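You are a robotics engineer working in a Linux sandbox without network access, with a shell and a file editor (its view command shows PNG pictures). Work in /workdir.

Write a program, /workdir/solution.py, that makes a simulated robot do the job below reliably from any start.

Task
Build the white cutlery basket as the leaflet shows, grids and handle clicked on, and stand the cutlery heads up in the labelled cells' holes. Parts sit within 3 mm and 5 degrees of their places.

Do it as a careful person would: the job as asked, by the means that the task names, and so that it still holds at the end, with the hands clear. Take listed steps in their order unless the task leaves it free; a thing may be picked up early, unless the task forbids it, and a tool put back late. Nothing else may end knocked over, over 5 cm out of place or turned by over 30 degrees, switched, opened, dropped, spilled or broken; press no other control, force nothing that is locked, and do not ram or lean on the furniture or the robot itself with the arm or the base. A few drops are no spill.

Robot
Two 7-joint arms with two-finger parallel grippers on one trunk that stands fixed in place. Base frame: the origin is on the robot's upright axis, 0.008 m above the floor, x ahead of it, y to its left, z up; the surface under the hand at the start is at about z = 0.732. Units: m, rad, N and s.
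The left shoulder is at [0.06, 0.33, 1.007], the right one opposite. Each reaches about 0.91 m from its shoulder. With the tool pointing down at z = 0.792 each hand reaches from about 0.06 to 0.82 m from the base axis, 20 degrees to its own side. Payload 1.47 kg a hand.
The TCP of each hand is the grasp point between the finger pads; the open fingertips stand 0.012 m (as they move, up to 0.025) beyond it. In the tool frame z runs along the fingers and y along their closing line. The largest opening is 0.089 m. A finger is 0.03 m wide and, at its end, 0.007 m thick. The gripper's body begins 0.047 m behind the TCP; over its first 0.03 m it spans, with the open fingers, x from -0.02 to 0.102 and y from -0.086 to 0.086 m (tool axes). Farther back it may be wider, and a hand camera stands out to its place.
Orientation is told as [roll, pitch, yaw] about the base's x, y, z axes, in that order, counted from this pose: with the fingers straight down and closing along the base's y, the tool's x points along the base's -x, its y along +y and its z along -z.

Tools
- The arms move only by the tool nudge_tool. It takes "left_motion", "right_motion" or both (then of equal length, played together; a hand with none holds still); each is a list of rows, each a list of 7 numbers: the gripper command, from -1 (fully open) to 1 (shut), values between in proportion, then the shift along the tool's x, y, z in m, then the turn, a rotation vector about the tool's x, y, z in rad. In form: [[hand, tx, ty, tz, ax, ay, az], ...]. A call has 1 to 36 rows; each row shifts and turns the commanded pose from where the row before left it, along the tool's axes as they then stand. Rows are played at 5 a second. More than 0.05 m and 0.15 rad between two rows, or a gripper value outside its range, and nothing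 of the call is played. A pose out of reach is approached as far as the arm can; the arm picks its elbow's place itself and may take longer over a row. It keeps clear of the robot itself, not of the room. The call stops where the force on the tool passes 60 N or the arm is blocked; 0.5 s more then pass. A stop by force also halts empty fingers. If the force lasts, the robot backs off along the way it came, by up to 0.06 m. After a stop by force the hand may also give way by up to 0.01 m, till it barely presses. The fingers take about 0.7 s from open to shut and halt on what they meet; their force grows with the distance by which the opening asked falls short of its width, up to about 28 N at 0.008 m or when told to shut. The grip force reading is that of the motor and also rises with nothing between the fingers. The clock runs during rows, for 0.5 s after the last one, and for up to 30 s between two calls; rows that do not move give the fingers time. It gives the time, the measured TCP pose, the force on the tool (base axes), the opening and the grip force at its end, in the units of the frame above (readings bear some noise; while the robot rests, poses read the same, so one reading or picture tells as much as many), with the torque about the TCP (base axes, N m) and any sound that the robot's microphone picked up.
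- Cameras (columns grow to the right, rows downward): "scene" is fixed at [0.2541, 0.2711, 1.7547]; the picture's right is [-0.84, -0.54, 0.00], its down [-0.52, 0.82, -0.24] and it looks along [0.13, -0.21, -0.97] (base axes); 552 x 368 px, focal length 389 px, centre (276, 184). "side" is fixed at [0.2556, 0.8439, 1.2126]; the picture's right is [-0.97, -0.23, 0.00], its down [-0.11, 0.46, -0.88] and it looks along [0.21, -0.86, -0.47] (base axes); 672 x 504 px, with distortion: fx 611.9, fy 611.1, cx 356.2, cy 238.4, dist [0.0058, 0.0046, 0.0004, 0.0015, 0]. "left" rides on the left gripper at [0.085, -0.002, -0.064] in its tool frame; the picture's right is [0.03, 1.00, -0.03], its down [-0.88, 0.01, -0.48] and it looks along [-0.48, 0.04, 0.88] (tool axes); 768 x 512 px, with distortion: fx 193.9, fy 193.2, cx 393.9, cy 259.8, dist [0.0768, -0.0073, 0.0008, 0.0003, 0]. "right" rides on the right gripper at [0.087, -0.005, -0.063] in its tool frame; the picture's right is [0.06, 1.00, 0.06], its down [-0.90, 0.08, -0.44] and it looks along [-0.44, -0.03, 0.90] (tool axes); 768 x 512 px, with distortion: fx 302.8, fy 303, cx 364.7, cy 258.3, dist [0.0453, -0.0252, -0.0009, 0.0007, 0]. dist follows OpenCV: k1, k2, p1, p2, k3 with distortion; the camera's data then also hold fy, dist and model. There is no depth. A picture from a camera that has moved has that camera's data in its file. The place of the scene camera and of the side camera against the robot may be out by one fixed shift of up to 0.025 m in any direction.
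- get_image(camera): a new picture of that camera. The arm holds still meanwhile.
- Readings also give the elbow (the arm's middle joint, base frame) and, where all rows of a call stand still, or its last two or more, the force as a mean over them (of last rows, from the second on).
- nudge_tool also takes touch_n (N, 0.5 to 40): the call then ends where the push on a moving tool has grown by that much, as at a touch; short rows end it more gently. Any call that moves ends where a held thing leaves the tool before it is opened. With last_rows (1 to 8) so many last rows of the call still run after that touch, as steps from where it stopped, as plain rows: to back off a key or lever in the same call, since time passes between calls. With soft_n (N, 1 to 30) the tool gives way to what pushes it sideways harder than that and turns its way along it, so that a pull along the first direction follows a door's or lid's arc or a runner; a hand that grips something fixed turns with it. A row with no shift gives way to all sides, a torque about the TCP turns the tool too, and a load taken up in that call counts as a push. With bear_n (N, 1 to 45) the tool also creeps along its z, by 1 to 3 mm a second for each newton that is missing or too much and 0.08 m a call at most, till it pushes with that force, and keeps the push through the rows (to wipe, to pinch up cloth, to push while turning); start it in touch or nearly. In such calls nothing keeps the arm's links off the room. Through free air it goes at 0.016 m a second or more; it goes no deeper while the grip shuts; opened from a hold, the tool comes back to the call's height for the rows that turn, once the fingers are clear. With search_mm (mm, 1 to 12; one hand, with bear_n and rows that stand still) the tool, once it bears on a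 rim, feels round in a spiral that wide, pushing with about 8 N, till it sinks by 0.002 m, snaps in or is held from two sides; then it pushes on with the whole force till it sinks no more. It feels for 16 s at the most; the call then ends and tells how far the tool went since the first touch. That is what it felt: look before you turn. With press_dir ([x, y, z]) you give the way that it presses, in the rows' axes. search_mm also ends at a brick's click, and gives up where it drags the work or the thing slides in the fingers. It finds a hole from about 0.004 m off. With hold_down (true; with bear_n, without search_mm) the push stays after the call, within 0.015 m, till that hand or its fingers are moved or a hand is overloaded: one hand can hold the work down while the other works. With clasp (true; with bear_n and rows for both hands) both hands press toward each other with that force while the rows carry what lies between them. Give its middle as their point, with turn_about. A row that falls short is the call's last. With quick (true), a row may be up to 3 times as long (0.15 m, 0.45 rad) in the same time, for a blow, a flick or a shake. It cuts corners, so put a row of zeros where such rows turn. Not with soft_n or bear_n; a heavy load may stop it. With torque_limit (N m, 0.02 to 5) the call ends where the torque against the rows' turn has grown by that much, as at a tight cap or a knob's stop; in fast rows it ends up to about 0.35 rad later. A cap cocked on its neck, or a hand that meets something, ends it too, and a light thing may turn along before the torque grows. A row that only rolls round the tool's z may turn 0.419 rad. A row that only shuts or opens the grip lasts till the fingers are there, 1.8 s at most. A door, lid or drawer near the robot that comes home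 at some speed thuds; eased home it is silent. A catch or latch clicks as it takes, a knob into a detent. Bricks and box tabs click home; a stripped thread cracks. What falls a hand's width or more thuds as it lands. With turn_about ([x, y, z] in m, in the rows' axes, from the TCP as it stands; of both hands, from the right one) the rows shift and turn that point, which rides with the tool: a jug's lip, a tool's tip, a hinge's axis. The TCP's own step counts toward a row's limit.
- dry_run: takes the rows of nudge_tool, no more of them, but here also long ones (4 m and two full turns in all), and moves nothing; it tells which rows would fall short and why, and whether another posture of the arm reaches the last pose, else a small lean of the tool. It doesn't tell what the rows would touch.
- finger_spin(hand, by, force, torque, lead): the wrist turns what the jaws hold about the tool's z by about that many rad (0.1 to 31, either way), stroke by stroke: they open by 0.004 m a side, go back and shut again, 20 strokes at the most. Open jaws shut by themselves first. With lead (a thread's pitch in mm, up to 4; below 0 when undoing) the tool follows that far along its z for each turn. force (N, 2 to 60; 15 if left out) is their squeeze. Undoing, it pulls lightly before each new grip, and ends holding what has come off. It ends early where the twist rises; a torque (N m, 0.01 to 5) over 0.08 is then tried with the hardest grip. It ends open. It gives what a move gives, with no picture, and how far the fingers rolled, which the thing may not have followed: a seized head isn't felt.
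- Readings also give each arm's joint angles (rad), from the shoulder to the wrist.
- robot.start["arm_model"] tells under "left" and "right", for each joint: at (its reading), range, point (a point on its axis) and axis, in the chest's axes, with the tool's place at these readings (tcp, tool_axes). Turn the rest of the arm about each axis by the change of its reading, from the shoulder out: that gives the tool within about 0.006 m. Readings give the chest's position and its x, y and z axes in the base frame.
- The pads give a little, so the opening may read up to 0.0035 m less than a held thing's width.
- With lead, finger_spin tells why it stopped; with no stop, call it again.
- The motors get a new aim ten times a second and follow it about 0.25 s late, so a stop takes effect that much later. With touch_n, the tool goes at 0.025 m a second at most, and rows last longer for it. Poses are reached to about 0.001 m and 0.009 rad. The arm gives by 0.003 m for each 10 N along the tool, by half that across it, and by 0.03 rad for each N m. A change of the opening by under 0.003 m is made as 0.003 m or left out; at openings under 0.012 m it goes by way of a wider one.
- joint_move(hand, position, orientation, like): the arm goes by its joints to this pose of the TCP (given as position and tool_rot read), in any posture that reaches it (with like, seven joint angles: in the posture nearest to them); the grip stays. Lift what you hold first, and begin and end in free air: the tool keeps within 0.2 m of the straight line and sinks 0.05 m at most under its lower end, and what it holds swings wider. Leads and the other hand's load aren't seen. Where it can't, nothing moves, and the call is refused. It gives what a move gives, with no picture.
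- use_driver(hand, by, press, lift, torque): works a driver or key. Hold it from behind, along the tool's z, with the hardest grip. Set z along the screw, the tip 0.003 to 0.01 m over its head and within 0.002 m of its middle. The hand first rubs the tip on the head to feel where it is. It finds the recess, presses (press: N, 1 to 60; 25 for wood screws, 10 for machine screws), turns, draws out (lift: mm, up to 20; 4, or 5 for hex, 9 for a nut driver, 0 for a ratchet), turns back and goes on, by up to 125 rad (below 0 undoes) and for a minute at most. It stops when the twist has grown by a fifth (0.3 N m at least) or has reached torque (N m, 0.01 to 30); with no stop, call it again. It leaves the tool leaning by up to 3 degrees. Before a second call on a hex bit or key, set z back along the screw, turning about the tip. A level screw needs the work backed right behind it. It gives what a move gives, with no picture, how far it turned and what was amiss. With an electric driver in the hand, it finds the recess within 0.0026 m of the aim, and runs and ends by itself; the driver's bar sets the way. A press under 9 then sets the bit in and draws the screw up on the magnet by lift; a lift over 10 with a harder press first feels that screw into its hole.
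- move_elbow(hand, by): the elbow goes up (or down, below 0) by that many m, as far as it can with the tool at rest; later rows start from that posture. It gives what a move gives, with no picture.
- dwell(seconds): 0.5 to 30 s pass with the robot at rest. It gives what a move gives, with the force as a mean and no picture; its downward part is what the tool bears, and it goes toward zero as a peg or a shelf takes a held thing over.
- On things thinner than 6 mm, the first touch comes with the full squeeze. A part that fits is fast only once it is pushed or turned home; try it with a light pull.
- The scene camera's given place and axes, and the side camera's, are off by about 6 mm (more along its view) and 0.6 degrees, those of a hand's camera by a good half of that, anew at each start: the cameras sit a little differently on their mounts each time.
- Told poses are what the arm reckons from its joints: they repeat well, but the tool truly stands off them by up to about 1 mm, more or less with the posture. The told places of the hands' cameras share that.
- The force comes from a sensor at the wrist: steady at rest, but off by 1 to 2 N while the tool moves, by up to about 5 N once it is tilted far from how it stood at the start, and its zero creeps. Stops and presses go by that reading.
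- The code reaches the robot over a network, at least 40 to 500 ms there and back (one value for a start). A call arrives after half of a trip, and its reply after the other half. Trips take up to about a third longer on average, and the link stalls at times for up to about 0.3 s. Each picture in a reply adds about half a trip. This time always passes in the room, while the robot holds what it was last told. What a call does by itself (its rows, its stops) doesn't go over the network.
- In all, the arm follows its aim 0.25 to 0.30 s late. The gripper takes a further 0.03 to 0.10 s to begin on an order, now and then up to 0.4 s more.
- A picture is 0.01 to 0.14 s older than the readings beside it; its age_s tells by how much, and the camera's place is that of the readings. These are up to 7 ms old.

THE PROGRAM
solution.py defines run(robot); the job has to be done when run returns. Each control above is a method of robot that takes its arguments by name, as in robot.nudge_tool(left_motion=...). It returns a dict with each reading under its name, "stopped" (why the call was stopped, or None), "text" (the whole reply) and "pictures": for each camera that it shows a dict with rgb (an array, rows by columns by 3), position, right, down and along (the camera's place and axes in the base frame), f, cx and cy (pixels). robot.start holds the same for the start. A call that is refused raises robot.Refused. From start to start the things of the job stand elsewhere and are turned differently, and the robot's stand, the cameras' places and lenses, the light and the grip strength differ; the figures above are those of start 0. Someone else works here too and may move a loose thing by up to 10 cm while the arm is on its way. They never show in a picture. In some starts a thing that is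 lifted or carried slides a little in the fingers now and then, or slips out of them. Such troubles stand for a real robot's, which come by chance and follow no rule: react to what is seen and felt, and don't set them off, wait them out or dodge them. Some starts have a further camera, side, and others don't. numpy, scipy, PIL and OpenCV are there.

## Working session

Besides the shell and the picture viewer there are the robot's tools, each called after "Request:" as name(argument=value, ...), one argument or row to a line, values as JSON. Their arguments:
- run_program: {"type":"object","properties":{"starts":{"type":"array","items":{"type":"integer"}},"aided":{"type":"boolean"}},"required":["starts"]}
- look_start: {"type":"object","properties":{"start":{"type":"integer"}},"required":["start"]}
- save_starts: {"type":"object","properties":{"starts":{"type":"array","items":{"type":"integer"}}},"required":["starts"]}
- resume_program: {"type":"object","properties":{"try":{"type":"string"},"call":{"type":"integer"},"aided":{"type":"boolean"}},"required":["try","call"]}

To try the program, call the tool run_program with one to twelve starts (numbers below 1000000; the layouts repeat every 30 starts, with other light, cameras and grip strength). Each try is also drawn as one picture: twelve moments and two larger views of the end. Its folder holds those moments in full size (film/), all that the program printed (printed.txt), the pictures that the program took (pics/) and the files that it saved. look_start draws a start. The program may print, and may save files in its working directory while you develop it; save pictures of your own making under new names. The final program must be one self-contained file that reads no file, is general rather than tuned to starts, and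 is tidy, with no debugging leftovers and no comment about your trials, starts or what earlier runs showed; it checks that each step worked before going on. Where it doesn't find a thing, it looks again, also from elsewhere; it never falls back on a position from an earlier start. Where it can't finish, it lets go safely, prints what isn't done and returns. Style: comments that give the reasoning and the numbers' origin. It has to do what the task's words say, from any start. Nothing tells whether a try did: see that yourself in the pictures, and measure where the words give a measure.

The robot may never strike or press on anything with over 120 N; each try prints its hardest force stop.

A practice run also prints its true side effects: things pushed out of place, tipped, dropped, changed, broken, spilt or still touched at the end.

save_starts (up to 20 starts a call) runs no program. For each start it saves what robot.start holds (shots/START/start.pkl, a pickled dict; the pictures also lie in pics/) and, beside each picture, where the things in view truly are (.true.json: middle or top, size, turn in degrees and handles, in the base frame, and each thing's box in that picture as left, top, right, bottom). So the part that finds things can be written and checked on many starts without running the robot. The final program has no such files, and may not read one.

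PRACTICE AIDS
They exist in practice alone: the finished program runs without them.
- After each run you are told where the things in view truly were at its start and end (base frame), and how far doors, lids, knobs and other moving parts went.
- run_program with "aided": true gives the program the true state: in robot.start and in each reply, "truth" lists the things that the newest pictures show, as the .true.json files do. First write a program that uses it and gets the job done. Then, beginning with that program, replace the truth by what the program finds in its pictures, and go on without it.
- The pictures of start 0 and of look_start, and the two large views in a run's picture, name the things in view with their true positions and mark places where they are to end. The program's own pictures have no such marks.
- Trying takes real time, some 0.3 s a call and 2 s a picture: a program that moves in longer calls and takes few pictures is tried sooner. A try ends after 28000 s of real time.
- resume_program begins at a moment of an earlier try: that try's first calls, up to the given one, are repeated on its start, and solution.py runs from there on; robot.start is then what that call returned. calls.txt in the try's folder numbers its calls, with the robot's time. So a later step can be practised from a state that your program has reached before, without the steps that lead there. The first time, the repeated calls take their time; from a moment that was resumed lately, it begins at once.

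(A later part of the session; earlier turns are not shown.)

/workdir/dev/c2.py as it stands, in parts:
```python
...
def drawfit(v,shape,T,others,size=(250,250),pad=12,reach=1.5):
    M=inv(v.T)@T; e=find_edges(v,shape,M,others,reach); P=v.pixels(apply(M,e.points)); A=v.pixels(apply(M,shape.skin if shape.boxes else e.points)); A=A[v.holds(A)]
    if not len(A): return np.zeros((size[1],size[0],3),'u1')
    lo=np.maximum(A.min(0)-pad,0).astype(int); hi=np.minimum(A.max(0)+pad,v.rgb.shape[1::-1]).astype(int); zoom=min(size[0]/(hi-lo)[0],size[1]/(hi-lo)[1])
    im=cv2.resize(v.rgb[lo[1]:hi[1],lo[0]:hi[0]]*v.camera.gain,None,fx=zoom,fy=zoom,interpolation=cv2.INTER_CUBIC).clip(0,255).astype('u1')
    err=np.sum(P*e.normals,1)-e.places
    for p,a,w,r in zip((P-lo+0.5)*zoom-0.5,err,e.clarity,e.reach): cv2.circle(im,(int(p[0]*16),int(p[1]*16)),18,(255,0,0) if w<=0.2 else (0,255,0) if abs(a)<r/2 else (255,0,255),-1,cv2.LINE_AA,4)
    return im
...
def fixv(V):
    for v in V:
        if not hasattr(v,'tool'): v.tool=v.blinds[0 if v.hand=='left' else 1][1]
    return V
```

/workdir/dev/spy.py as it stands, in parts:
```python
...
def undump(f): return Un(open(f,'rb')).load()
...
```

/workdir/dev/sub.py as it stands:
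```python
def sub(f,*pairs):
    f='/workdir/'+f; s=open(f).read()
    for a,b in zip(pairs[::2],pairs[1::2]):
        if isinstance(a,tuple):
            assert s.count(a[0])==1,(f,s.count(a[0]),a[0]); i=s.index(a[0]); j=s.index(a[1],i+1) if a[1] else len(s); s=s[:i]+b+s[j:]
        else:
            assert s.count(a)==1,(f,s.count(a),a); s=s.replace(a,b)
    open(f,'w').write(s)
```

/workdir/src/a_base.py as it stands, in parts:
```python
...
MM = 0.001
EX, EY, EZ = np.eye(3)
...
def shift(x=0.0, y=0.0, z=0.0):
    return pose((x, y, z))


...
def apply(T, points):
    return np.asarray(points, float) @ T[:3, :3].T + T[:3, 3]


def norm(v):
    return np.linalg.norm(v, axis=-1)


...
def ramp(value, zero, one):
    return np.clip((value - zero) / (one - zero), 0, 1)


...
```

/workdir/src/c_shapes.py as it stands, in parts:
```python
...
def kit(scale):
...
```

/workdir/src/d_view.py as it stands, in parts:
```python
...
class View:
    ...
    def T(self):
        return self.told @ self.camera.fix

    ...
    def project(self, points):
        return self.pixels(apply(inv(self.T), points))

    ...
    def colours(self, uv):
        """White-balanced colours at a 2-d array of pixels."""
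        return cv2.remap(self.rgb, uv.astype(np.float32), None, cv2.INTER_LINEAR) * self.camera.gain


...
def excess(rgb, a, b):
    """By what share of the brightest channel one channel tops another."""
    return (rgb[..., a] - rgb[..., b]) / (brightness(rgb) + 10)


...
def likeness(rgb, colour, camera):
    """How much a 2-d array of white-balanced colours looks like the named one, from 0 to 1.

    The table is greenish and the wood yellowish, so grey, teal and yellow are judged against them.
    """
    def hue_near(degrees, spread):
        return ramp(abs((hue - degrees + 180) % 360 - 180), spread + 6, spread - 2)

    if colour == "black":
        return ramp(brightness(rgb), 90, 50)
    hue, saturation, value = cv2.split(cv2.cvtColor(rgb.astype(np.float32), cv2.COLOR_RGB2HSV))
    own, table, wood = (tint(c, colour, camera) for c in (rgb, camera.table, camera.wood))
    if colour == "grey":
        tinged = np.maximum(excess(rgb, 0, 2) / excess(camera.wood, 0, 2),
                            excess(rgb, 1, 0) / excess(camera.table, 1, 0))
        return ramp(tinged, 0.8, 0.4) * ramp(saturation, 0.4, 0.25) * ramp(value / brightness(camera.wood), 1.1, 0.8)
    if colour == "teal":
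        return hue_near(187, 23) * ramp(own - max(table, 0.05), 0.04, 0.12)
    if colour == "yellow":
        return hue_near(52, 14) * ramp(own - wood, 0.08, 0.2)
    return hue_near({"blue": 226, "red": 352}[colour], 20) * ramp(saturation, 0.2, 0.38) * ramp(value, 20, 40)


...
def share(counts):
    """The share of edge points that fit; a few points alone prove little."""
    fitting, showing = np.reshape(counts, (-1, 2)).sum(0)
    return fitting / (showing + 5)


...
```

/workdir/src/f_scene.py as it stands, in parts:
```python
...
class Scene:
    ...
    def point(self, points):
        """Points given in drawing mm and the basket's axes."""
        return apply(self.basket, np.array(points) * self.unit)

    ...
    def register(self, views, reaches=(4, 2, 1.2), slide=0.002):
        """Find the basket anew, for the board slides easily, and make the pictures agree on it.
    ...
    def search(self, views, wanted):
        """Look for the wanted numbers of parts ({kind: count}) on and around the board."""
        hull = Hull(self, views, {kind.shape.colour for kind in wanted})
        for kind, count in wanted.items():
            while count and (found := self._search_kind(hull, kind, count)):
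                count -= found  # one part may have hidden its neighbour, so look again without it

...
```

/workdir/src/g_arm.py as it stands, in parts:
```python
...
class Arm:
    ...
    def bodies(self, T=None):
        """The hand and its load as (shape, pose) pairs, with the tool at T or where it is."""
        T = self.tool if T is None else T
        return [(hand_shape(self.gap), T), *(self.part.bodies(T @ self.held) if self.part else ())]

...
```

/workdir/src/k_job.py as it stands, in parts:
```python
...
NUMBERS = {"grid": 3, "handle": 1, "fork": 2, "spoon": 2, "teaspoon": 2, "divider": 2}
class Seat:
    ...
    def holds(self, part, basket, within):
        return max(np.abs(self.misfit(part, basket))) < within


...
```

View /tmp/a.png

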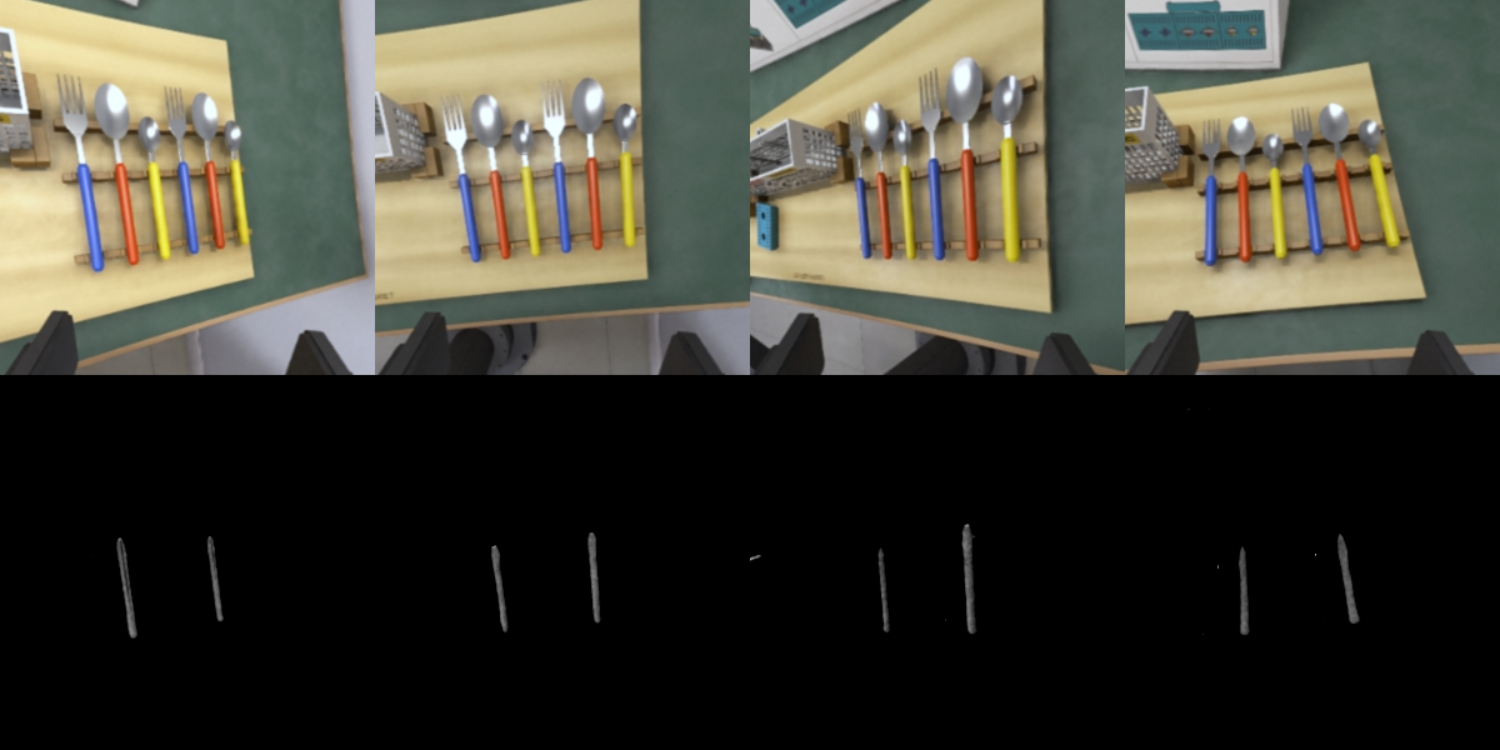

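```bash
cd /workdir && sed -n 1,111p src/d_view.py && sed -n 135,229p src/d_view.py
```

```text
# ----------------------------------------------------------------------------------------------
# Pictures and model fitting
# ----------------------------------------------------------------------------------------------

# How far a camera's told seat and the told pose of a tool may be out (shift, turn).
SEAT_ERROR = [0.004] * 3 + [0.005] * 3
TOOL_ERROR = [0.0003] * 3 + [0.0007] * 3


class Camera:
    """What is learnt about a camera during the job: its true seat and how it shows colours."""

    def __init__(self):
        self.fix = np.eye(4)
        self.gain = np.ones(3, np.float32)
        self.white = self.wood = self.table = None


def told_place(picture):
    axes = np.column_stack([picture["right"], picture["down"], picture["along"]])
    return pose(picture["position"], rot(rotvec(axes)))


class View:
    """One picture from the hand at `tool`; `blinds` are the hands' (shape, pose) pairs."""

    def __init__(self, picture, camera, tool, blinds):
        self.rgb = np.asarray(picture["rgb"], np.float32)
        self.camera, self.tool, self.blinds = camera, tool, blinds
        self.told = told_place(picture)
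        self.focal = np.array([picture["f"], picture.get("fy", picture["f"])], np.float32)
        self.centre = np.array([picture["cx"], picture["cy"]], np.float32) - 0.5
        self.lens = [float(k) for k in picture.get("dist", np.zeros(5))]

    @property
    def T(self):
        return self.told @ self.camera.fix

    def without_blinds(self):
        view = copy.copy(self)
        view.blinds = []
        return view

    def pixels(self, points):
        """Pixels of points in camera axes; far off the picture where the lens model folds back."""
        x, y = (points[..., i] / np.maximum(points[..., 2], 1e-3) for i in (0, 1))
        k1, k2, p1, p2, k3 = self.lens
        r = x * x + y * y
        gain = 1 + r * (k1 + r * (k2 + r * k3))
        uv = np.stack([x * gain + 2 * p1 * x * y + p2 * (r + 2 * x * x),
                       y * gain + p1 * (r + 2 * y * y) + 2 * p2 * x * y], -1) * self.focal + self.centre
        uv[(r > 4) | (1 + r * (3 * k1 + 5 * r * k2) < 0.6)] = -1000
        return uv

    def project(self, points):
        return self.pixels(apply(inv(self.T), points))

    def holds(self, uv, border=2):
        height, width = self.rgb.shape[:2]
        return (abs(uv[..., 0] - width / 2) < width / 2 - border) & (abs(uv[..., 1] - height / 2) < height / 2 - border)

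    def shows(self, points, bodies=()):
        """Which points are in the picture and behind neither a hand nor these (shape, pose) pairs."""
        shown = self.holds(self.project(points))
        for shape, T in [*bodies, *self.blinds]:
            shown[shown] = ~shape.hides(apply(inv(T), points[shown]), apply(inv(T), self.T[:3, 3]))
        return shown

    def depths(self, bodies):
        """For each pixel, how deep (up to 1 m) it sees before a hand or one of the bodies is in the way."""
        height, width = self.rgb.shape[:2]
        bent = (lattice(np.arange(1.5, height, 4), np.arange(1.5, width, 4))[:, ::-1] - self.centre) / self.focal
        rays = cv2.undistortPoints(bent[:, None], np.eye(3), np.array(self.lens))[:, 0]
        ends = apply(self.T, np.column_stack([rays, np.ones(len(rays))]))
        depths = np.min([shape.entry(apply(inv(T), ends), apply(inv(T), self.T[:3, 3]))
                         for shape, T in [*bodies, *self.blinds]], axis=0)
        return cv2.resize(depths.reshape(height // 4, -1).astype(np.float32), (width, height),
                          interpolation=cv2.INTER_NEAREST)

    def colours(self, uv):
        """White-balanced colours at a 2-d array of pixels."""
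        return cv2.remap(self.rgb, uv.astype(np.float32), None, cv2.INTER_LINEAR) * self.camera.gain


def sample(views, points, bodies=()):
    """The colours of these points in all the pictures that show them."""
    return np.vstack([view.colours(view.project(points)[None])[0][view.shows(points, bodies)] for view in views])


def excess(rgb, a, b):
    """By what share of the brightest channel one channel tops another."""
    return (rgb[..., a] - rgb[..., b]) / (brightness(rgb) + 10)


def brightness(rgb):
    return np.maximum(np.maximum(rgb[..., 0], rgb[..., 1]), rgb[..., 2])


def tint(rgb, colour, camera):
    """A figure that grows toward the named colour, even where blur mixes it with its surroundings."""
    if colour == "black":
        return -brightness(rgb) / 255
    if colour == "grey":
        return -np.maximum(abs(excess(rgb, 0, 2)), abs(excess(rgb, 1, 0)))
    if colour in ("teal", "blue"):  # weighted by brightness, so that glare and shade leave it alike
        return excess(rgb, 2, 0) * np.sqrt(brightness(rgb) / brightness(camera.wood))
    return excess(rgb, 0, 1 if colour == "red" else 2)


Edges = collections.namedtuple("Edges", "points normals places clarity lengths reach")


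def find_edges(view, shape, seen_as, others, reach):
    """Look up to `reach` mm across each visible model edge for the picture's edge.

    seen_as takes model points into camera axes. For each model point it returns the edge's normal
    in the picture, where along it the edge was found and how clearly (0 to 1), how much the point
    counts (less where points crowd in the picture) and the reach in px.
    """
    eye = inv(seen_as)[:3, 3]
    rows = shape.edges(eye, (view.T @ seen_as)[2, :3])
    for side in (-1, 1):  # an edge that barely peeps out from behind another would be taken for that one
        rows = rows[~shape.hides(rows[:, :3], eye + side * 0.02 * norm(eye - rows[:, :3])[:, None] * rows[:, 6:9])]
    rows = rows[view.shows(apply(view.T @ seen_as, rows[:, :3]), others)]
    if len(rows):
        points = apply(seen_as, rows[:, :3])
        reach = np.clip(round(reach * MM * view.focal[0] / np.median(points[:, 2])), 2, 25)
        rows = rows[view.holds(view.pixels(points), reach + 4)]
    if not len(rows):
        return Edges(np.zeros((0, 3)), np.zeros((0, 2)), *np.zeros((4, 0)))
    uv, ahead, outside = (view.pixels(apply(seen_as, rows[:, :3] + 0.1 * MM * d))
                          for d in (0, rows[:, 3:6], rows[:, 6:9]))
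    along, look = unit(ahead - uv), rows[:, 9:]
    normals = along[:, ::-1] * [1, -1]
    normals *= np.sign(np.sum(normals * (outside - uv), 1, keepdims=True))
    offsets = np.arange(-reach - 2.5, reach + 2.6, 0.5)
    line = uv[:, None] + offsets[:, None] * normals[:, None]
    profile = sum(view.colours(line + side * along[:, None]) for side in (-1, 0, 1)) / 3
    slope = profile[:, 4:-6] - profile[:, 6:-4]
    # Blue counts most in brightness: there the white rim differs most from the wood.
    strength = np.where(abs(look) == 1, look * (slope @ [0.3, 0.6, 0.8]), norm(slope))
    score = strength.clip(0)
    if shape.colour:  # colour is more blurred than brightness, so it is read 2.5 px to either side
        like, own = likeness(profile, shape.colour, view.camera), tint(profile, shape.colour, view.camera)
        fitting = np.maximum(like[:, :-10] * (1 - 0.7 * like[:, 10:]),
                             0.7 * ramp(own[:, :-10] - own[:, 10:], 0.03, 0.15))
        score = np.where(look == OUTLINE, score * fitting, score)
    peak = (strength[:, 1:-1] >= strength[:, :-2]) & (strength[:, 1:-1] > strength[:, 2:])
    score, offsets = score[:, 1:-1] * peak, offsets[6:-6]
    best, row = np.argmax(np.sqrt(score) * np.exp(-(offsets / reach) ** 2), 1), np.arange(len(rows))
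    before, top, after = (strength[row, best + i] for i in range(3))
    found = offsets[best] + np.clip(0.25 * (before - after) / np.minimum(before - 2 * top + after, -1e-6), -0.3, 0.3)
    # Grain makes steps of up to 3 grey levels a pixel; from 10 on an edge is certain.
    return Edges(rows[:, :3], normals, np.sum(normals * uv, 1) + found, ramp(score[row, best], 3, 10),
                 ramp(norm(ahead - uv), 0, 0.12), np.full(len(rows), reach))


def solve(misfit, x, spread, cut, weight=1.0):
    """Robust Gauss-Newton steps on a misfit in px; `spread` is how far from 0 x is expected."""
    spread, here = np.asarray(spread, float), misfit(x)
    slopes = np.stack([misfit(x + 1e-6 * e) - here for e in np.eye(len(x))], 1) / 1e-6
    slopes[norm(slopes) > 1e6] = 0
    for _ in range(5):
        error = misfit(x)
        weighted = slopes.T * (weight / (1 + (error / cut) ** 2) ** 2)
        x = x - np.linalg.solve(weighted @ slopes + np.diag(spread ** -2), weighted @ error + x / spread ** 2)
    return x


def fit_edges(terms, placing, spread, reaches, x=None):
    """Fit the unknowns x so that the models' edges lie on those of the pictures.

    terms are (view, shape, things that may hide it); placing(x) gives each term's matrix from
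    model to camera axes. Returns x and, for each term, how many edge points fit and how many showed.
    """
    def misfits(x):
        return [np.sum(term[0].pixels(apply(M, edges.points)) * edges.normals, 1) - edges.places
                for term, M, edges in zip(terms, placing(x), found)]

    x = np.zeros(len(spread)) if x is None else x
    for reach in reaches:
        found = [find_edges(view, shape, M, others, reach) for (view, shape, others), M in zip(terms, placing(x))]
        x = solve(lambda x: np.concatenate(misfits(x)), x, spread, np.concatenate([e.reach for e in found]) / 2,
                  np.concatenate([e.clarity * e.lengths for e in found]))
    return x, np.array([(e.lengths @ ((abs(error) < e.reach / 2) & (e.clarity > 0.2)), e.lengths.sum())
                        for error, e in zip(misfits(x), found)])


def share(counts):
    """The share of edge points that fit; a few points alone prove little."""
    fitting, showing = np.reshape(counts, (-1, 2)).sum(0)
    return fitting / (showing + 5)


def fit_pose(shape, T, views, others, reaches, spread, pivot):
    """Fit one shape's pose; `spread` is the expected shift and turn of `pivot`, a frame in the shape."""
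    seen_as, back = [inv(view.T) @ T @ pivot for view in views], inv(pivot)

    def placing(x):
        move = nudged(x) @ back
        return [M @ move for M in seen_as]

    x, counts = fit_edges([(view, shape, others) for view in views], placing, spread, reaches)
    return T @ pivot @ nudged(x) @ back, counts
```

```bash
cd /workdir && cat > dev/t73.py <<'E'
# colour statistics of the parts over saved runs
exec(open('dev/c2.py').read())
def hsv(c):
    h=cv2.cvtColor(np.float32(c)[None],cv2.COLOR_RGB2HSV)[0]; return h
for d in sys.argv[1:]:
  try:
    S,V,w=undump(sorted(glob.glob(d+'/st/*_search.pkl'))[0]); j=undump(sorted(glob.glob(d+'/st/*_job.pkl'))[0])
  except Exception as e: continue
  out=[]
  for col in ('red','blue','yellow','teal','grey','rail','wood','table'):
    hand='left' if col in ('teal','grey','table') else 'right'; own=[v for v in V if v.hand==hand]; C=[]
    if col in('wood','table'): C=[getattr(own[0].camera,col)[None]]
    elif col=='rail': C=[v.colours(v.project(S.point([[x,-185-36.7*i,13] for x in(-127.5,-51) for i in range(5)]))[None])[0] for v in own[-4:]]
    else:
      for p in j.scene.parts:
        if p.kind.shape.colour==col and p.kind.name!='handle':
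            P=apply(p.T,p.kind.middle+np.linspace(-.02,.02,9)[:,None]*(EZ if col!='teal' else EX*0.4)+(EZ*0.008 if col=='teal' else 0))
            for v in own[-4:]:
                uv=v.project(P); C.append(v.colours(uv[None])[0][v.holds(uv)])
    if not C: out.append(col+' -'); continue
    h=hsv(np.median(np.vstack(C),0)[None])[0]; out.append('%s %3.0f %.2f %3.0f'%(col[:2],(h[0]+60)%360-60,h[1],h[2]))
  print(d[-8:],'|'.join(out))
E
python3 dev/t73.py $(ls -d runs/0[3-5]*_start* | awk -F_ '!s[$2]++') 2>&1 > /tmp/col.txt; wc -l /tmp/col.txt; sort -k3 -n /tmp/col.txt | (head -6; echo; tail -8); python3 - <<'E'
import numpy as np
R=[[list(map(float,c.split()[-3:])) for c in l.split('|')] for l in open('/tmp/col.txt') if ' -|' not in l]
R=np.array(R)
for i,n in enumerate('red blue yellow teal grey rail wood table'.split()): print(n,*['%.2f..%.2f (%.2f sd %.2f)'%(R[:,i,k].min(),R[:,i,k].max(),R[:,i,k].mean(),R[:,i,k].std()) for k in range(3)])
print('rail-red',np.sort(R[:,5,0]-R[:,0,0])[:8],'sat y-w',np.sort(R[:,2,1]-R[:,6,1])[:5],'teal-table',np.sort(R[:,3,0]-R[:,7,0])[:8])
for i in range(4): print(np.sort(R[:,i,0]).astype(int).tolist())
E
```

```text
73 /tmp/col.txt
start336 re -14 0.58 140|bl 221 0.50 157|ye  46 0.60 212|te 184 0.56 160|gr 265 0.03 125|ra  19 0.30 141|wo  29 0.25 193|ta 152 0.21 121
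start345 re -14 0.56 198|bl  46 0.13 135|ye  49 0.48 231|te 165 0.03 160|gr  57 0.03 179|ra  30 0.39 172|wo  41 0.25 211|ta 169 0.18 141
start313 re -13 0.54 213|bl 224 0.50 179|ye  46 0.49 230|te 189 0.47 202|gr  19 0.13  88|ra  25 0.44 168|wo  40 0.29 203|ta 154 0.22 143
start355 re -13 0.61 190|bl 218 0.51 152|ye  53 0.57 200|te 192 0.44 186|gr   3 0.04  70|ra  24 0.39 150|wo  36 0.31 196|ta 144 0.14 126
start358 re -13 0.54 238|bl 221 0.55 249|ye  66 0.46 258|te 182 0.45 191|gr  31 0.14  90|ra  30 0.38 186|wo  43 0.23 230|ta 155 0.19 133
start348 re -12 0.54 160|bl 218 0.51 134|ye  56 0.53 187|te 181 0.50 187|gr  15 0.06  78|ra  24 0.39 110|wo  36 0.29 146|ta 172 0.20 103

start314 re  11 0.57 188|bl 225 0.56 189|ye  56 0.58 202|te 193 0.45 193|gr  16 0.11  92|ra  34 0.40 156|wo  46 0.24 199|ta 139 0.15 128
start334 re  11 0.71 186|bl 220 0.60 166|ye  48 0.68 200|te 191 0.58 179|gr  19 0.05  80|ra  33 0.45 124|wo  44 0.33 172|ta 130 0.24 145
start311 re  12 0.60 217|bl 222 0.52 215|ye  50 0.56 260|te 192 0.45 230|gr   8 0.08 112|ra  30 0.37 191|wo  40 0.26 231|ta 139 0.22 156
start325 re  12 0.61 170|bl 220 0.48 161|ye  56 0.63 188|te 184 0.49 157|gr  26 0.08  63|ra  22 0.35 151|wo  34 0.28 208|ta 132 0.21  94
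start329 re  13 0.69 215|bl 226 0.53 190|ye  59 0.56 238|te 198 0.49 228|gr  25 0.11  99|ra  35 0.44 155|wo  46 0.29 184|ta 138 0.16 118
start356 re  13 0.63 219|bl 221 0.52 224|ye  52 0.49 239|te 184 0.42 226|gr  16 0.13  87|ra  37 0.46 188|wo  49 0.26 227|ta 147 0.17 146
_start44 re  14 0.62 188|bl 227 0.51 184|ye  59 0.59 229|te 183 0.47 205|gr  39 0.07  92|ra  29 0.47 156|wo  43 0.31 197|ta 157 0.20 130
start354 re  16 0.69 200|bl 227 0.56 189|ye  55 0.71 207|te 194 0.51 166|gr  34 0.09  76|ra  35 0.41 145|wo  43 0.30 187|ta 148 0.17 102
red -14.00..16.00 (1.32 sd 7.88) 0.50..0.72 (0.59 sd 0.05) 129.00..238.00 (177.21 sd 24.38)
blue 46.00..227.00 (219.26 sd 20.64) 0.13..0.61 (0.53 sd 0.06) 121.00..249.00 (168.92 sd 25.54)
yellow 40.00..66.00 (51.21 sd 4.74) 0.46..0.78 (0.60 sd 0.08) 155.00..260.00 (203.48 sd 20.58)
teal 165.00..202.00 (190.00 sd 6.37) 0.03..0.64 (0.49 sd 0.08) 132.00..239.00 (182.71 sd 21.97)
grey -45.00..265.00 (21.11 sd 35.14) 0.00..0.17 (0.08 sd 0.04) 53.00..179.00 (81.95 sd 17.43)
rail 18.00..37.00 (27.25 sd 5.07) 0.28..0.48 (0.37 sd 0.04) 93.00..194.00 (141.30 sd 20.30)
wood 29.00..51.00 (38.70 sd 4.94) 0.19..0.37 (0.27 sd 0.04) 141.00..234.00 (183.64 sd 20.69)
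table 125.00..182.00 (151.78 sd 12.41) 0.13..0.25 (0.19 sd 0.03) 89.00..156.00 (121.52 sd 15.16)
rail-red [10. 12. 13. 13. 13. 14. 14. 14.] sat y-w [0.2  0.21 0.23 0.23 0.23] teal-table [-4.  9. 14. 16. 17. 18. 19. 20.]
[-14, -14, -13, -13, -13, -12, -11, -11, -10, -10, -9, -9, -7, -7, -6, -6, -5, -5, -5, -5, -3, -3, -2, -2, -2, -1, -1, -1, -1, -1, 1, 1, 2, 2, 2, 2, 2, 2, 3, 3, 3, 3, 4, 5, 5, 5, 6, 6, 7, 7, 7, 7, 7, 8, 8, 8, 8, 8, 8, 8, 9, 9, 9, 10, 11, 11, 11, 12, 12, 13, 13, 14, 16]
[46, 215, 216, 216, 217, 217, 217, 218, 218, 218, 218, 218, 219, 219, 219, 219, 219, 219, 219, 220, 220, 220, 220, 220, 220, 220, 220, 220, 220, 220, 221, 221, 221, 221, 221, 221, 221, 221, 222, 222, 222, 222, 222, 222, 222, 223, 223, 223, 223, 223, 224, 224, 224, 224, 224, 224, 224, 225, 225, 225, 225, 225, 225, 226, 226, 226, 226, 226, 226, 227, 227, 227, 227]
[40, 41, 44, 44, 45, 45, 45, 46, 46, 46, 46, 46, 47, 47, 47, 47, 47, 48, 48, 48, 48, 48, 49, 49, 49, 49, 49, 49, 49, 49, 49, 50, 50, 50, 50, 51, 51, 51, 52, 52, 52, 52, 52, 52, 53, 53, 53, 53, 54, 54, 54, 54, 55, 55, 55, 55, 55, 55, 55, 55, 56, 56, 56, 56, 56, 57, 58, 58, 59, 59, 59, 59, 66]
[165, 177, 178, 179, 181, 182, 182, 182, 182, 183, 183, 184, 184, 184, 184, 185, 185, 186, 186, 186, 186, 187, 187, 187, 187, 187, 187, 189, 190, 190, 190, 191, 191, 191, 191, 191, 191, 191, 191, 192, 192, 192, 192, 192, 192, 192, 193, 193, 193, 194, 194, 194, 194, 194, 195, 195, 195, 195, 195, 196, 196, 196, 196, 197, 198, 198, 198, 198, 198, 198, 199, 199, 202]
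```

```bash
cd /workdir && cat > dev/t74.py <<'E'
# regression: cutlery search in the first saved search of each run
exec(open('dev/c2.py').read())
for d in sys.argv[1:]:
  try: S,V,w=undump(sorted(glob.glob(d+'/st/*_search.pkl'))[0])
  except Exception as e: continue
  fixv(V)
  for a,b in zip(S.kinds,kit(S.unit/MM)): a.__dict__=b.__dict__
  S.__dict__.setdefault('doubted',[])
  out=[]
  for VV in (V,[v for v in V if v.hand=='right'][-4:]):
    S.parts=[]; Q={}; o=Scene.sharpen
    def sh(self,kind,T,views,others):
        r=o(self,kind,T,views,others); Q.setdefault(kind.name,[]).append(int(r[1]*100)); return r
    Scene.sharpen=sh
    S.search(VV,{k:2 for k in S.kinds if k.name in os.environ.get('K','spoon').split(',')}); Scene.sharpen=o
    out.append('%d %s %s'%(len(S.parts),list(Q.values()),[(apply(inv(S.basket),p.T[:3,3])/S.unit).round().astype(int).tolist() for p in S.parts]))
  print(d[-8:],*out,sep=' | ',flush=True)
E
cat dev/par.sh; R=$(ls -d runs/0[3-5]*_start* | awk -F_ '!s[$2]++' | grep -E "start(354|44|356|329|325|311|334|314|336|345|313|355|358|348|1|2|3|7)$"); echo $R > /tmp/R; bash dev/par.sh dev/t74.py $R | sort > /tmp/old.txt; cut -c1-220 /tmp/old.txt
PYTHONPATH=dev python3 - <<'E'
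from sub import sub
sub('src/d_view.py','''        return hue_near(52, 14) * ramp(own - wood, 0.08, 0.2)
    return hue_near({"blue": 226, "red": 352}[colour], 20) * ramp(saturation, 0.2, 0.38) * ramp(value, 20, 40)
''','''        return hue_near(56, 18) * ramp(own - wood, 0.08, 0.2)
    if colour == "red":  # the more it verges on the brown of the holders, the fuller it has to be
        return hue_near(358, 28) * ramp(own - 0.6 * excess(rgb, 1, 2).clip(0), 0.18, 0.34) * ramp(value, 20, 40)
    return hue_near(226, 20) * ramp(saturation, 0.2, 0.38) * ramp(value, 20, 40)
''')
E
echo; bash dev/par.sh dev/t74.py $R | sort > /tmp/new.txt;  cut -c1-220 /tmp/new.txt
```

```text
# par.sh script args... : split args over two processes
s=$1; shift; n=$(( ($#+1)/2 )); export OMP_NUM_THREADS=1 OPENBLAS_NUM_THREADS=1
python3 $s ${@:1:$n} > /tmp/o1 2>&1 & python3 $s ${@:$((n+1))} > /tmp/o2 2>&1; wait; cat /tmp/o1 /tmp/o2
5_start1 | 2 [[88, 91]] [[-144, -204, 16], [-143, -311, 17]] | 2 [[86, 89]] [[-143, -203, 17], [-143, -311, 17]]
6_start2 | 2 [[86, 85]] [[-145, -203, 17], [-145, -312, 17]] | 0 [] []
6_start3 | 2 [[88, 88]] [[-145, -203, 17], [-145, -312, 17]] | 2 [[87, 88]] [[-145, -203, 17], [-145, -312, 18]]
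6_start7 | 2 [[86, 85]] [[-145, -203, 18], [-145, -311, 19]] | 2 [[79, 85]] [[-145, -203, 18], [-145, -311, 18]]
_start44 | 2 [[85, 88]] [[-143, -203, 17], [-142, -312, 17]] | 0 [] []
start311 | 2 [[86, 84]] [[-145, -203, 17], [-145, -312, 17]] | 2 [[80, 82]] [[-145, -203, 17], [-145, -312, 15]]
start313 | 2 [[86, 88]] [[-145, -203, 17], [-143, -312, 17]] | 2 [[83, 77]] [[-145, -203, 17], [-149, -312, 17]]
start314 | 2 [[90, 90]] [[-145, -313, 16], [-144, -204, 16]] | 2 [[92, 92]] [[-144, -312, 17], [-144, -203, 17]]
start325 | 2 [[86, 85]] [[-145, -203, 17], [-145, -312, 17]] | 2 [[82, 83]] [[-145, -203, 16], [-145, -312, 17]]
start329 | 2 [[86, 89]] [[-145, -203, 17], [-145, -312, 17]] | 2 [[90, 84]] [[-143, -312, 17], [-143, -203, 16]]
start334 | 2 [[88, 89]] [[-145, -204, 17], [-145, -312, 18]] | 2 [[89, 83]] [[-145, -312, 18], [-145, -203, 17]]
start336 | 2 [[85, 91]] [[-144, -204, 15], [-144, -312, 17]] | 2 [[83, 85]] [[-145, -203, 16], [-144, -312, 17]]
start345 | 2 [[87, 88]] [[-145, -203, 17], [-145, -312, 18]] | 2 [[87, 86]] [[-145, -312, 17], [-145, -203, 17]]
start348 | 2 [[86, 90]] [[-145, -203, 17], [-145, -312, 18]] | 2 [[87, 87]] [[-145, -203, 17], [-145, -312, 17]]
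start354 | 1 [[87, 58, 55, 46]] [[-143, -204, 17]] | 0 [] []
start355 | 2 [[89, 89]] [[-145, -312, 17], [-145, -203, 17]] | 2 [[88, 88]] [[-144, -203, 16], [-144, -312, 17]]
start356 | 2 [[88, 88]] [[-145, -312, 17], [-145, -203, 17]] | 2 [[87, 83]] [[-145, -312, 17], [-143, -203, 18]]
start358 | 2 [[91, 88]] [[-144, -204, 17], [-145, -312, 17]] | 2 [[90, 90]] [[-144, -203, 17], [-144, -312, 17]]

5_start1 | 2 [[88, 91]] [[-144, -204, 16], [-143, -311, 17]] | 2 [[86, 89]] [[-143, -203, 17], [-143, -311, 17]]
6_start2 | 2 [[85, 86]] [[-145, -312, 17], [-145, -203, 17]] | 2 [[88, 86]] [[-143, -203, 17], [-144, -312, 17]]
6_start3 | 2 [[88, 88]] [[-145, -203, 17], [-145, -312, 18]] | 2 [[87, 88]] [[-145, -203, 17], [-145, -312, 18]]
6_start7 | 2 [[87, 84]] [[-145, -203, 18], [-145, -311, 19]] | 2 [[79, 85]] [[-145, -203, 18], [-145, -311, 18]]
_start44 | 2 [[88, 85]] [[-142, -312, 17], [-143, -203, 17]] | 2 [[89, 81]] [[-142, -312, 17], [-142, -203, 17]]
start311 | 2 [[86, 84]] [[-145, -203, 17], [-145, -312, 17]] | 2 [[83, 79]] [[-145, -312, 17], [-145, -203, 17]]
start313 | 2 [[86, 86]] [[-145, -203, 17], [-145, -312, 17]] | 2 [[83, 86]] [[-145, -203, 17], [-145, -312, 17]]
start314 | 2 [[89, 91]] [[-145, -313, 16], [-144, -204, 16]] | 2 [[93, 92]] [[-144, -312, 17], [-144, -203, 17]]
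start325 | 2 [[87, 84]] [[-145, -203, 17], [-145, -312, 17]] | 2 [[82, 82]] [[-145, -312, 17], [-145, -203, 16]]
start329 | 2 [[85, 90]] [[-145, -203, 17], [-144, -312, 17]] | 2 [[86, 89]] [[-144, -203, 16], [-145, -312, 17]]
start334 | 2 [[88, 86]] [[-145, -204, 17], [-145, -312, 18]] | 2 [[88, 86]] [[-145, -312, 18], [-145, -203, 18]]
start336 | 2 [[85, 88]] [[-144, -204, 14], [-144, -312, 17]] | 2 [[84, 84]] [[-144, -312, 17], [-144, -204, 17]]
start345 | 2 [[88, 87]] [[-145, -203, 17], [-145, -312, 18]] | 2 [[86, 87]] [[-145, -203, 17], [-145, -312, 17]]
start348 | 2 [[86, 86]] [[-145, -203, 17], [-145, -312, 18]] | 2 [[87, 84]] [[-145, -203, 17], [-145, -312, 17]]
start354 | 2 [[87, 90]] [[-144, -204, 17], [-144, -312, 18]] | 2 [[90, 88]] [[-144, -203, 18], [-144, -312, 18]]
start355 | 2 [[89, 89]] [[-145, -203, 17], [-145, -312, 17]] | 2 [[89, 87]] [[-144, -312, 16], [-145, -203, 16]]
start356 | 2 [[88, 88]] [[-144, -312, 17], [-145, -203, 17]] | 2 [[88, 84]] [[-145, -312, 17], [-144, -203, 18]]
start358 | 2 [[93, 88]] [[-144, -204, 17], [-145, -312, 17]] | 2 [[89, 89]] [[-144, -203, 17], [-144, -312, 17]]
```

```bash
cd /workdir; cat > dev/t75.py <<'E'
# regression: search of each zone with its four pictures alone
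exec(open('dev/c2.py').read())
for d in sys.argv[1:]:
  try: S,V,w=undump(sorted(glob.glob(d+'/st/*_search.pkl'))[0])
  except Exception as e: continue
  fixv(V)
  for a,b in zip(S.kinds,kit(S.unit/MM)): a.__dict__=b.__dict__
  S.__dict__.setdefault('doubted',[]); K={k.name:k for k in S.kinds}
  Q={}; o=Scene.sharpen
  def sh(self,kind,T,views,others):
        r=o(self,kind,T,views,others); Q.setdefault(kind.name,[]).append(int(r[1]*100)); return r
  Scene.sharpen=sh
  for hand,names in (('right','fork spoon teaspoon'),('left','grid handle divider')):
    S.search([v for v in V if v.hand==hand][-4:],{K[n]:NUMBERS[n] for n in names.split()})
  Scene.sharpen=o
  c=collections.Counter(p.kind.name for p in S.parts)
  print(d[-8:],len(S.parts),*['%s %d %s'%(n,c[n],Q.get(n,[])[:6]) for n in NUMBERS if c[n]<NUMBERS[n] or sorted(Q[n])[-NUMBERS[n]]<72],flush=True)
E
timeout 570 bash dev/par.sh dev/t75.py $(ls -d runs/0[4-5]*_start* runs/038* | awk -F_ '!s[$2]++') | sort | cut -c1-200
```

```text
start300 12 fork 2 [65, 67] spoon 2 [73, 65] teaspoon 2 [68, 81] divider 2 [84, 60, 64, 65, 56, 67]
start301 12
start302 12 divider 2 [24, 84, 52, 56, 52, 55]
start303 12
start304 12
start305 12
start306 12
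start307 12
start308 12 teaspoon 2 [70, 76] divider 2 [86, 62, 65, 63, 60, 55]
start309 12
start310 12
start311 12
start312 12
start313 12
start314 12
start315 12
start316 12
start317 12 teaspoon 2 [68, 85] divider 2 [66, 60, 61, 61, 65, 58]
start318 12
start319 12 divider 2 [55, 59, 51, 64, 54, 59]
start320 12 teaspoon 2 [74, 71]
start321 12
start322 12
start323 12 fork 2 [71, 63] spoon 2 [72, 68]
start324 12 spoon 2 [71, 83] teaspoon 2 [78, 55, 62]
start325 12 teaspoon 2 [80, 65]
start326 12
start327 12
start328 12
start329 12
start330 12
start331 12
start332 12
start333 12
start334 12
start335 12
start336 12
start337 12
start338 12 teaspoon 2 [71, 77]
start339 12
start340 11 handle 0 [21, 19, 21, 25, 14, 10]
start341 12
start342 12
start343 12
start344 12
start345 12 divider 2 [83, 22, 29, 24, 67]
start346 12 divider 2 [50, 52, 78, 51, 55, 52]
start347 12
start348 12
start349 12 teaspoon 2 [87, 71]
start350 12
start351 12
start353 12
start354 11 divider 1 [29, 26, 41, 63, 52, 26]
start355 12
start356 12
start357 12
start358 12
start359 12 divider 2 [87, 64, 65, 69]
```

```bash
cd /workdir && ls runs/055_start358/st | grep -E "^(27|28|29|30|31|32)" | tr '\n' ' '; cat dev/t40.py; cat > dev/t76.py <<'E'
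exec(open('dev/c2.py').read())
d,n=sys.argv[1].split(':'); S,V,tr=undump('runs/%s/st/%03d_reg.pkl'%(d,int(n)))
b=S.basket; c=S.register(V); print(c.round(),((S.basket-b)[:3,3]*1000).round(2))
fast=[p for p in S.parts if p.seated and p.kind.snaps]
covers=[body for part in S.parts for body in part.bodies()]+[(part.kind.shape, part.T @ shift(d, d, -MM)) for part in fast for d in (-MM, MM)]
ims=[]
for v in V:
    row=[]
    for sh,T,o in [(S.shape,S.basket,covers)]+[(p.kind.shape,p.T,S.bodies(p)) for p in fast[-1:]]:
        im=drawfit(v,sh,T,o,(700,450),reach=1.2); c=np.zeros((452,702,3),'u1'); c[:im.shape[0],:im.shape[1]]=im; row.append(c)
    ims.append(np.hstack(row))
cv2.imwrite('/tmp/a.png',np.vstack(ims)[...,::-1])
E
python3 dev/t76.py 055_start358:301
```

```text
276_job.pkl 276_reg.pkl 301_reg.pkl 304_reg.pkl 310_reg.pkl 317_reg.pkl 321_reg.pkl 324_reg.pkl exec(open('dev/c2.py').read())
ims=[]
for a in sys.argv[1:]:
    run,n=a.split(':')
    S,V,TR=undump(glob.glob('runs/%s/st/%03d_reg.pkl'%(run,int(n)))[0])
    c=S.register(V); print(pq(c))
    others=S.bodies(TR.part)
    pads=inv(TR.arm.held)@shift(z=fingertip(TR.grip.width)-0.007)
    T,c=fit_pose(TR.kind.shape,TR.part.T,V,others,(5,2.5,1.5,1),(0.003,0.001,0.003,0.01,0.1,0.01),pads); print(pq(c))
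    ims+=[drawfit(v,TR.kind.shape,T,others,(400,330),pad=30) for v in V]
tile(ims,min(4,len(ims)),'v/a.png',(400,330))
[[48. 66.]
 [77. 79.]
 [18. 23.]
 [21. 52.]
 [ 0.  0.]
 [ 0.  0.]] [ 0.18 -1.37  0.44]
```

View /tmp/a.png

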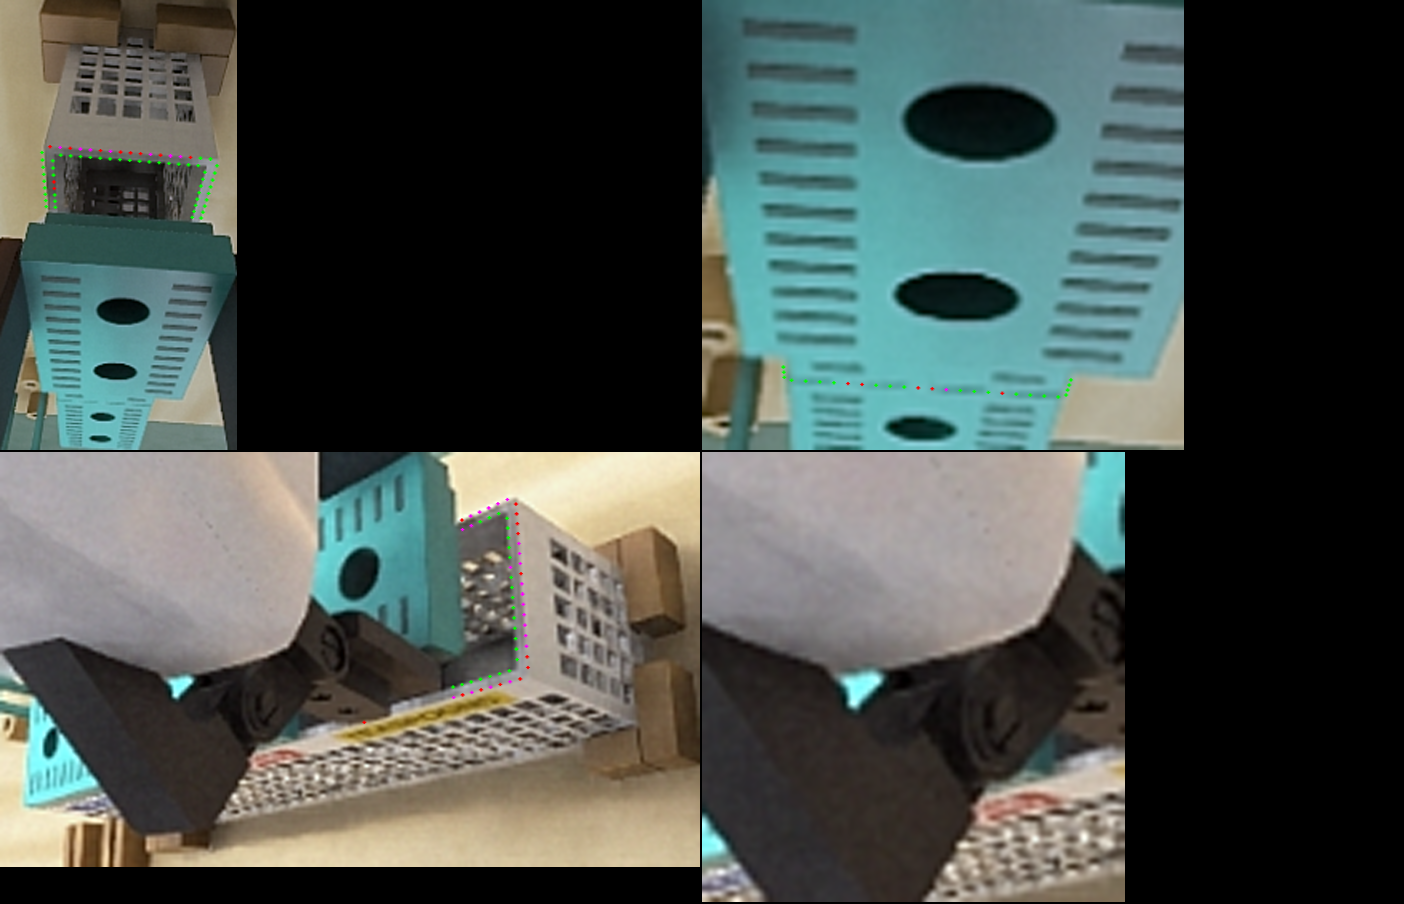

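```bash
cd /workdir && cat > dev/t77.py <<'E'
# narrow against wide registration
exec(open('dev/c2.py').read())
N=0
for d in sys.argv[1:]:
  for f in sorted(glob.glob(d+'/st/*_reg.pkl')):
    R=[]
    for reaches in ((4,2,1.2),(2,1.2,1.2)):
        S,V,tr=undump(f)
        if len(V)>3: break
        b=S.basket; v0=[v.told for v in V]; c=S.register(V,reaches); R.append((((inv(b)@S.basket)[:3,3]*1000).round(1),share(c),c[:,1].sum()))
    N+=1
    if R and (norm(R[0][0]-R[1][0])>0.6 or norm(R[0][0])>1.3): print(f[5:17],f[-11:-8],tr and tr.kind.name,*['%s %.2f %d'%r for r in R],flush=True)
print(N)
E
timeout 570 bash dev/par.sh dev/t77.py runs/055_* runs/052_* runs/051_* | cut -c1-200
```

```text
055_start353 414 fork [-0.4  1.3 -0.1] 0.82 379 [-0.4  0.7 -0.1] 0.73 377
055_start353 481 spoon [-0.9 -1.3 -0.1] 0.93 268 [-0.9 -1.3 -0.1] 0.92 272
055_start353 666 teaspoon [-2.  -0.8  0.4] 0.75 421 [0. 0. 0.] 0.56 396
055_start353 706 teaspoon [ 1.6  0.8 -0.4] 0.93 563 [ 1.6  0.8 -0.4] 0.92 560
055_start358 301 grid [ 0.1 -1.4  0.4] 0.73 220 [ 0.  -1.4  0.5] 0.72 220
055_start358 321 grid [ 0.1 -1.7  0.3] 0.73 193 [0.1 0.1 0.1] 0.76 189
052_start337 127 divider [-0.   0.8  0.3] 0.97 637 [ 0.  -0.2  0.2] 0.91 636
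052_start337 368 fork [ 1.4 -1.4  0.1] 0.93 385 [ 1.4 -1.4  0.1] 0.92 385
052_start337 717 teaspoon [0.3 0.8 0.5] 0.84 532 [ 0.6 -0.2  0.1] 0.76 513
425
052_start341 304 grid [-0.   1.6 -0.3] 0.93 193 [-0.1  1.6 -0.3] 0.92 194
052_start341 327 handle [ 0.5 -1.3 -0.3] 0.84 668 [ 0.6 -1.  -0.2] 0.84 661
052_start341 402 fork [-0.3  1.2 -0.5] 0.90 523 [-0.4  1.1 -0.5] 0.91 540
052_start341 617 spoon [-0.  -1.3  0.1] 0.86 380 [-0.  -1.3  0.1] 0.85 383
052_start345 150 spoon [ 0.8 -0.   0.6] 0.74 488 [-0.1 -0.   0.3] 0.76 486
052_start346 399 fork [-0.  -1.3  0.3] 0.87 525 [-0.  -1.3  0.3] 0.87 523
052_start346 575 spoon [-0.1  1.8 -0.1] 0.90 1081 [-0.1  1.8 -0.1] 0.90 1081
052_start346 607 spoon [-0.  -1.8  0. ] 0.89 266 [-0.  -1.8  0. ] 0.89 266
052_start346 646 spoon [-0.6  2.7 -0.2] 0.86 947 [-0.5  2.5 -0.2] 0.80 900
052_start346 684 teaspoon [ 0.3 -2.6  0.2] 0.76 541 [ 0.2 -2.4  0.2] 0.73 536
052_start346 721 teaspoon [-0.3  1.4  0. ] 0.89 1007 [-0.3  1.4  0. ] 0.89 1007
052_start346 756 teaspoon [ 0.3 -1.5 -0.1] 0.72 358 [ 0.3 -1.5 -0.1] 0.77 339
052_start347 293 grid [-0.8  0.9 -0.5] 0.85 196 [-0.8  0.9 -0.5] 0.85 195
052_start347 362 fork [ 0. -0.  0.] 0.46 261 [ 0.3 -1.3  0.3] 0.80 244
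052_start347 365 fork [ 0.3 -1.4  0.3] 0.76 246 [ 0.5 -1.4  0.3] 0.72 249
052_start347 373 fork [-1.3 -0.1 -0.2] 0.87 425 [-1.2 -0.1 -0.2] 0.88 421
052_start347 401 fork [ 0.8  1.5 -0.4] 0.94 713 [ 0.8  1.4 -0.4] 0.95 724
052_start347 433 fork [-0.  -1.3  0.4] 0.89 457 [-0.  -1.3  0.4] 0.90 457
052_start347 527 spoon [ 0.5  2.  -0.1] 0.94 888 [ 0.5  2.  -0.2] 0.92 783
052_start347 564 spoon [-0.  -1.4  0.1] 0.92 308 [ 0.  -1.7  0.1] 0.93 267
051_start330 361 fork [-0.7 -1.1 -0.1] 0.94 354 [-0.7 -1.1 -0.1] 0.94 353
051_start332 349 fork [ 0.6 -1.6 -0.3] 0.97 463 [ 0.6 -1.6 -0.3] 0.97 465
051_start332 587 spoon [-0.8  1.5 -0.5] 0.83 611 [-0.8  1.5 -0.5] 0.83 609
051_start332 671 teaspoon [-0.3  1.8 -0.1] 0.93 708 [-0.3  1.8 -0.1] 0.93 690
051_start332 708 teaspoon [ 0.4 -1.9  0.6] 0.66 463 [ 0.5 -1.8  0.5] 0.64 448
051_start332 743 teaspoon [-1.1  1.5 -0.2] 0.87 756 [-1.1  1.5 -0.2] 0.87 746
051_start344 230 grid [-0.4 -1.4  0.1] 0.88 388 [-0.4 -1.4  0.1] 0.87 388
051_start350 207 grid [ 0.1 -1.3 -0.1] 0.82 369 [ 0.1 -1.5 -0.1] 0.82 368
461
```

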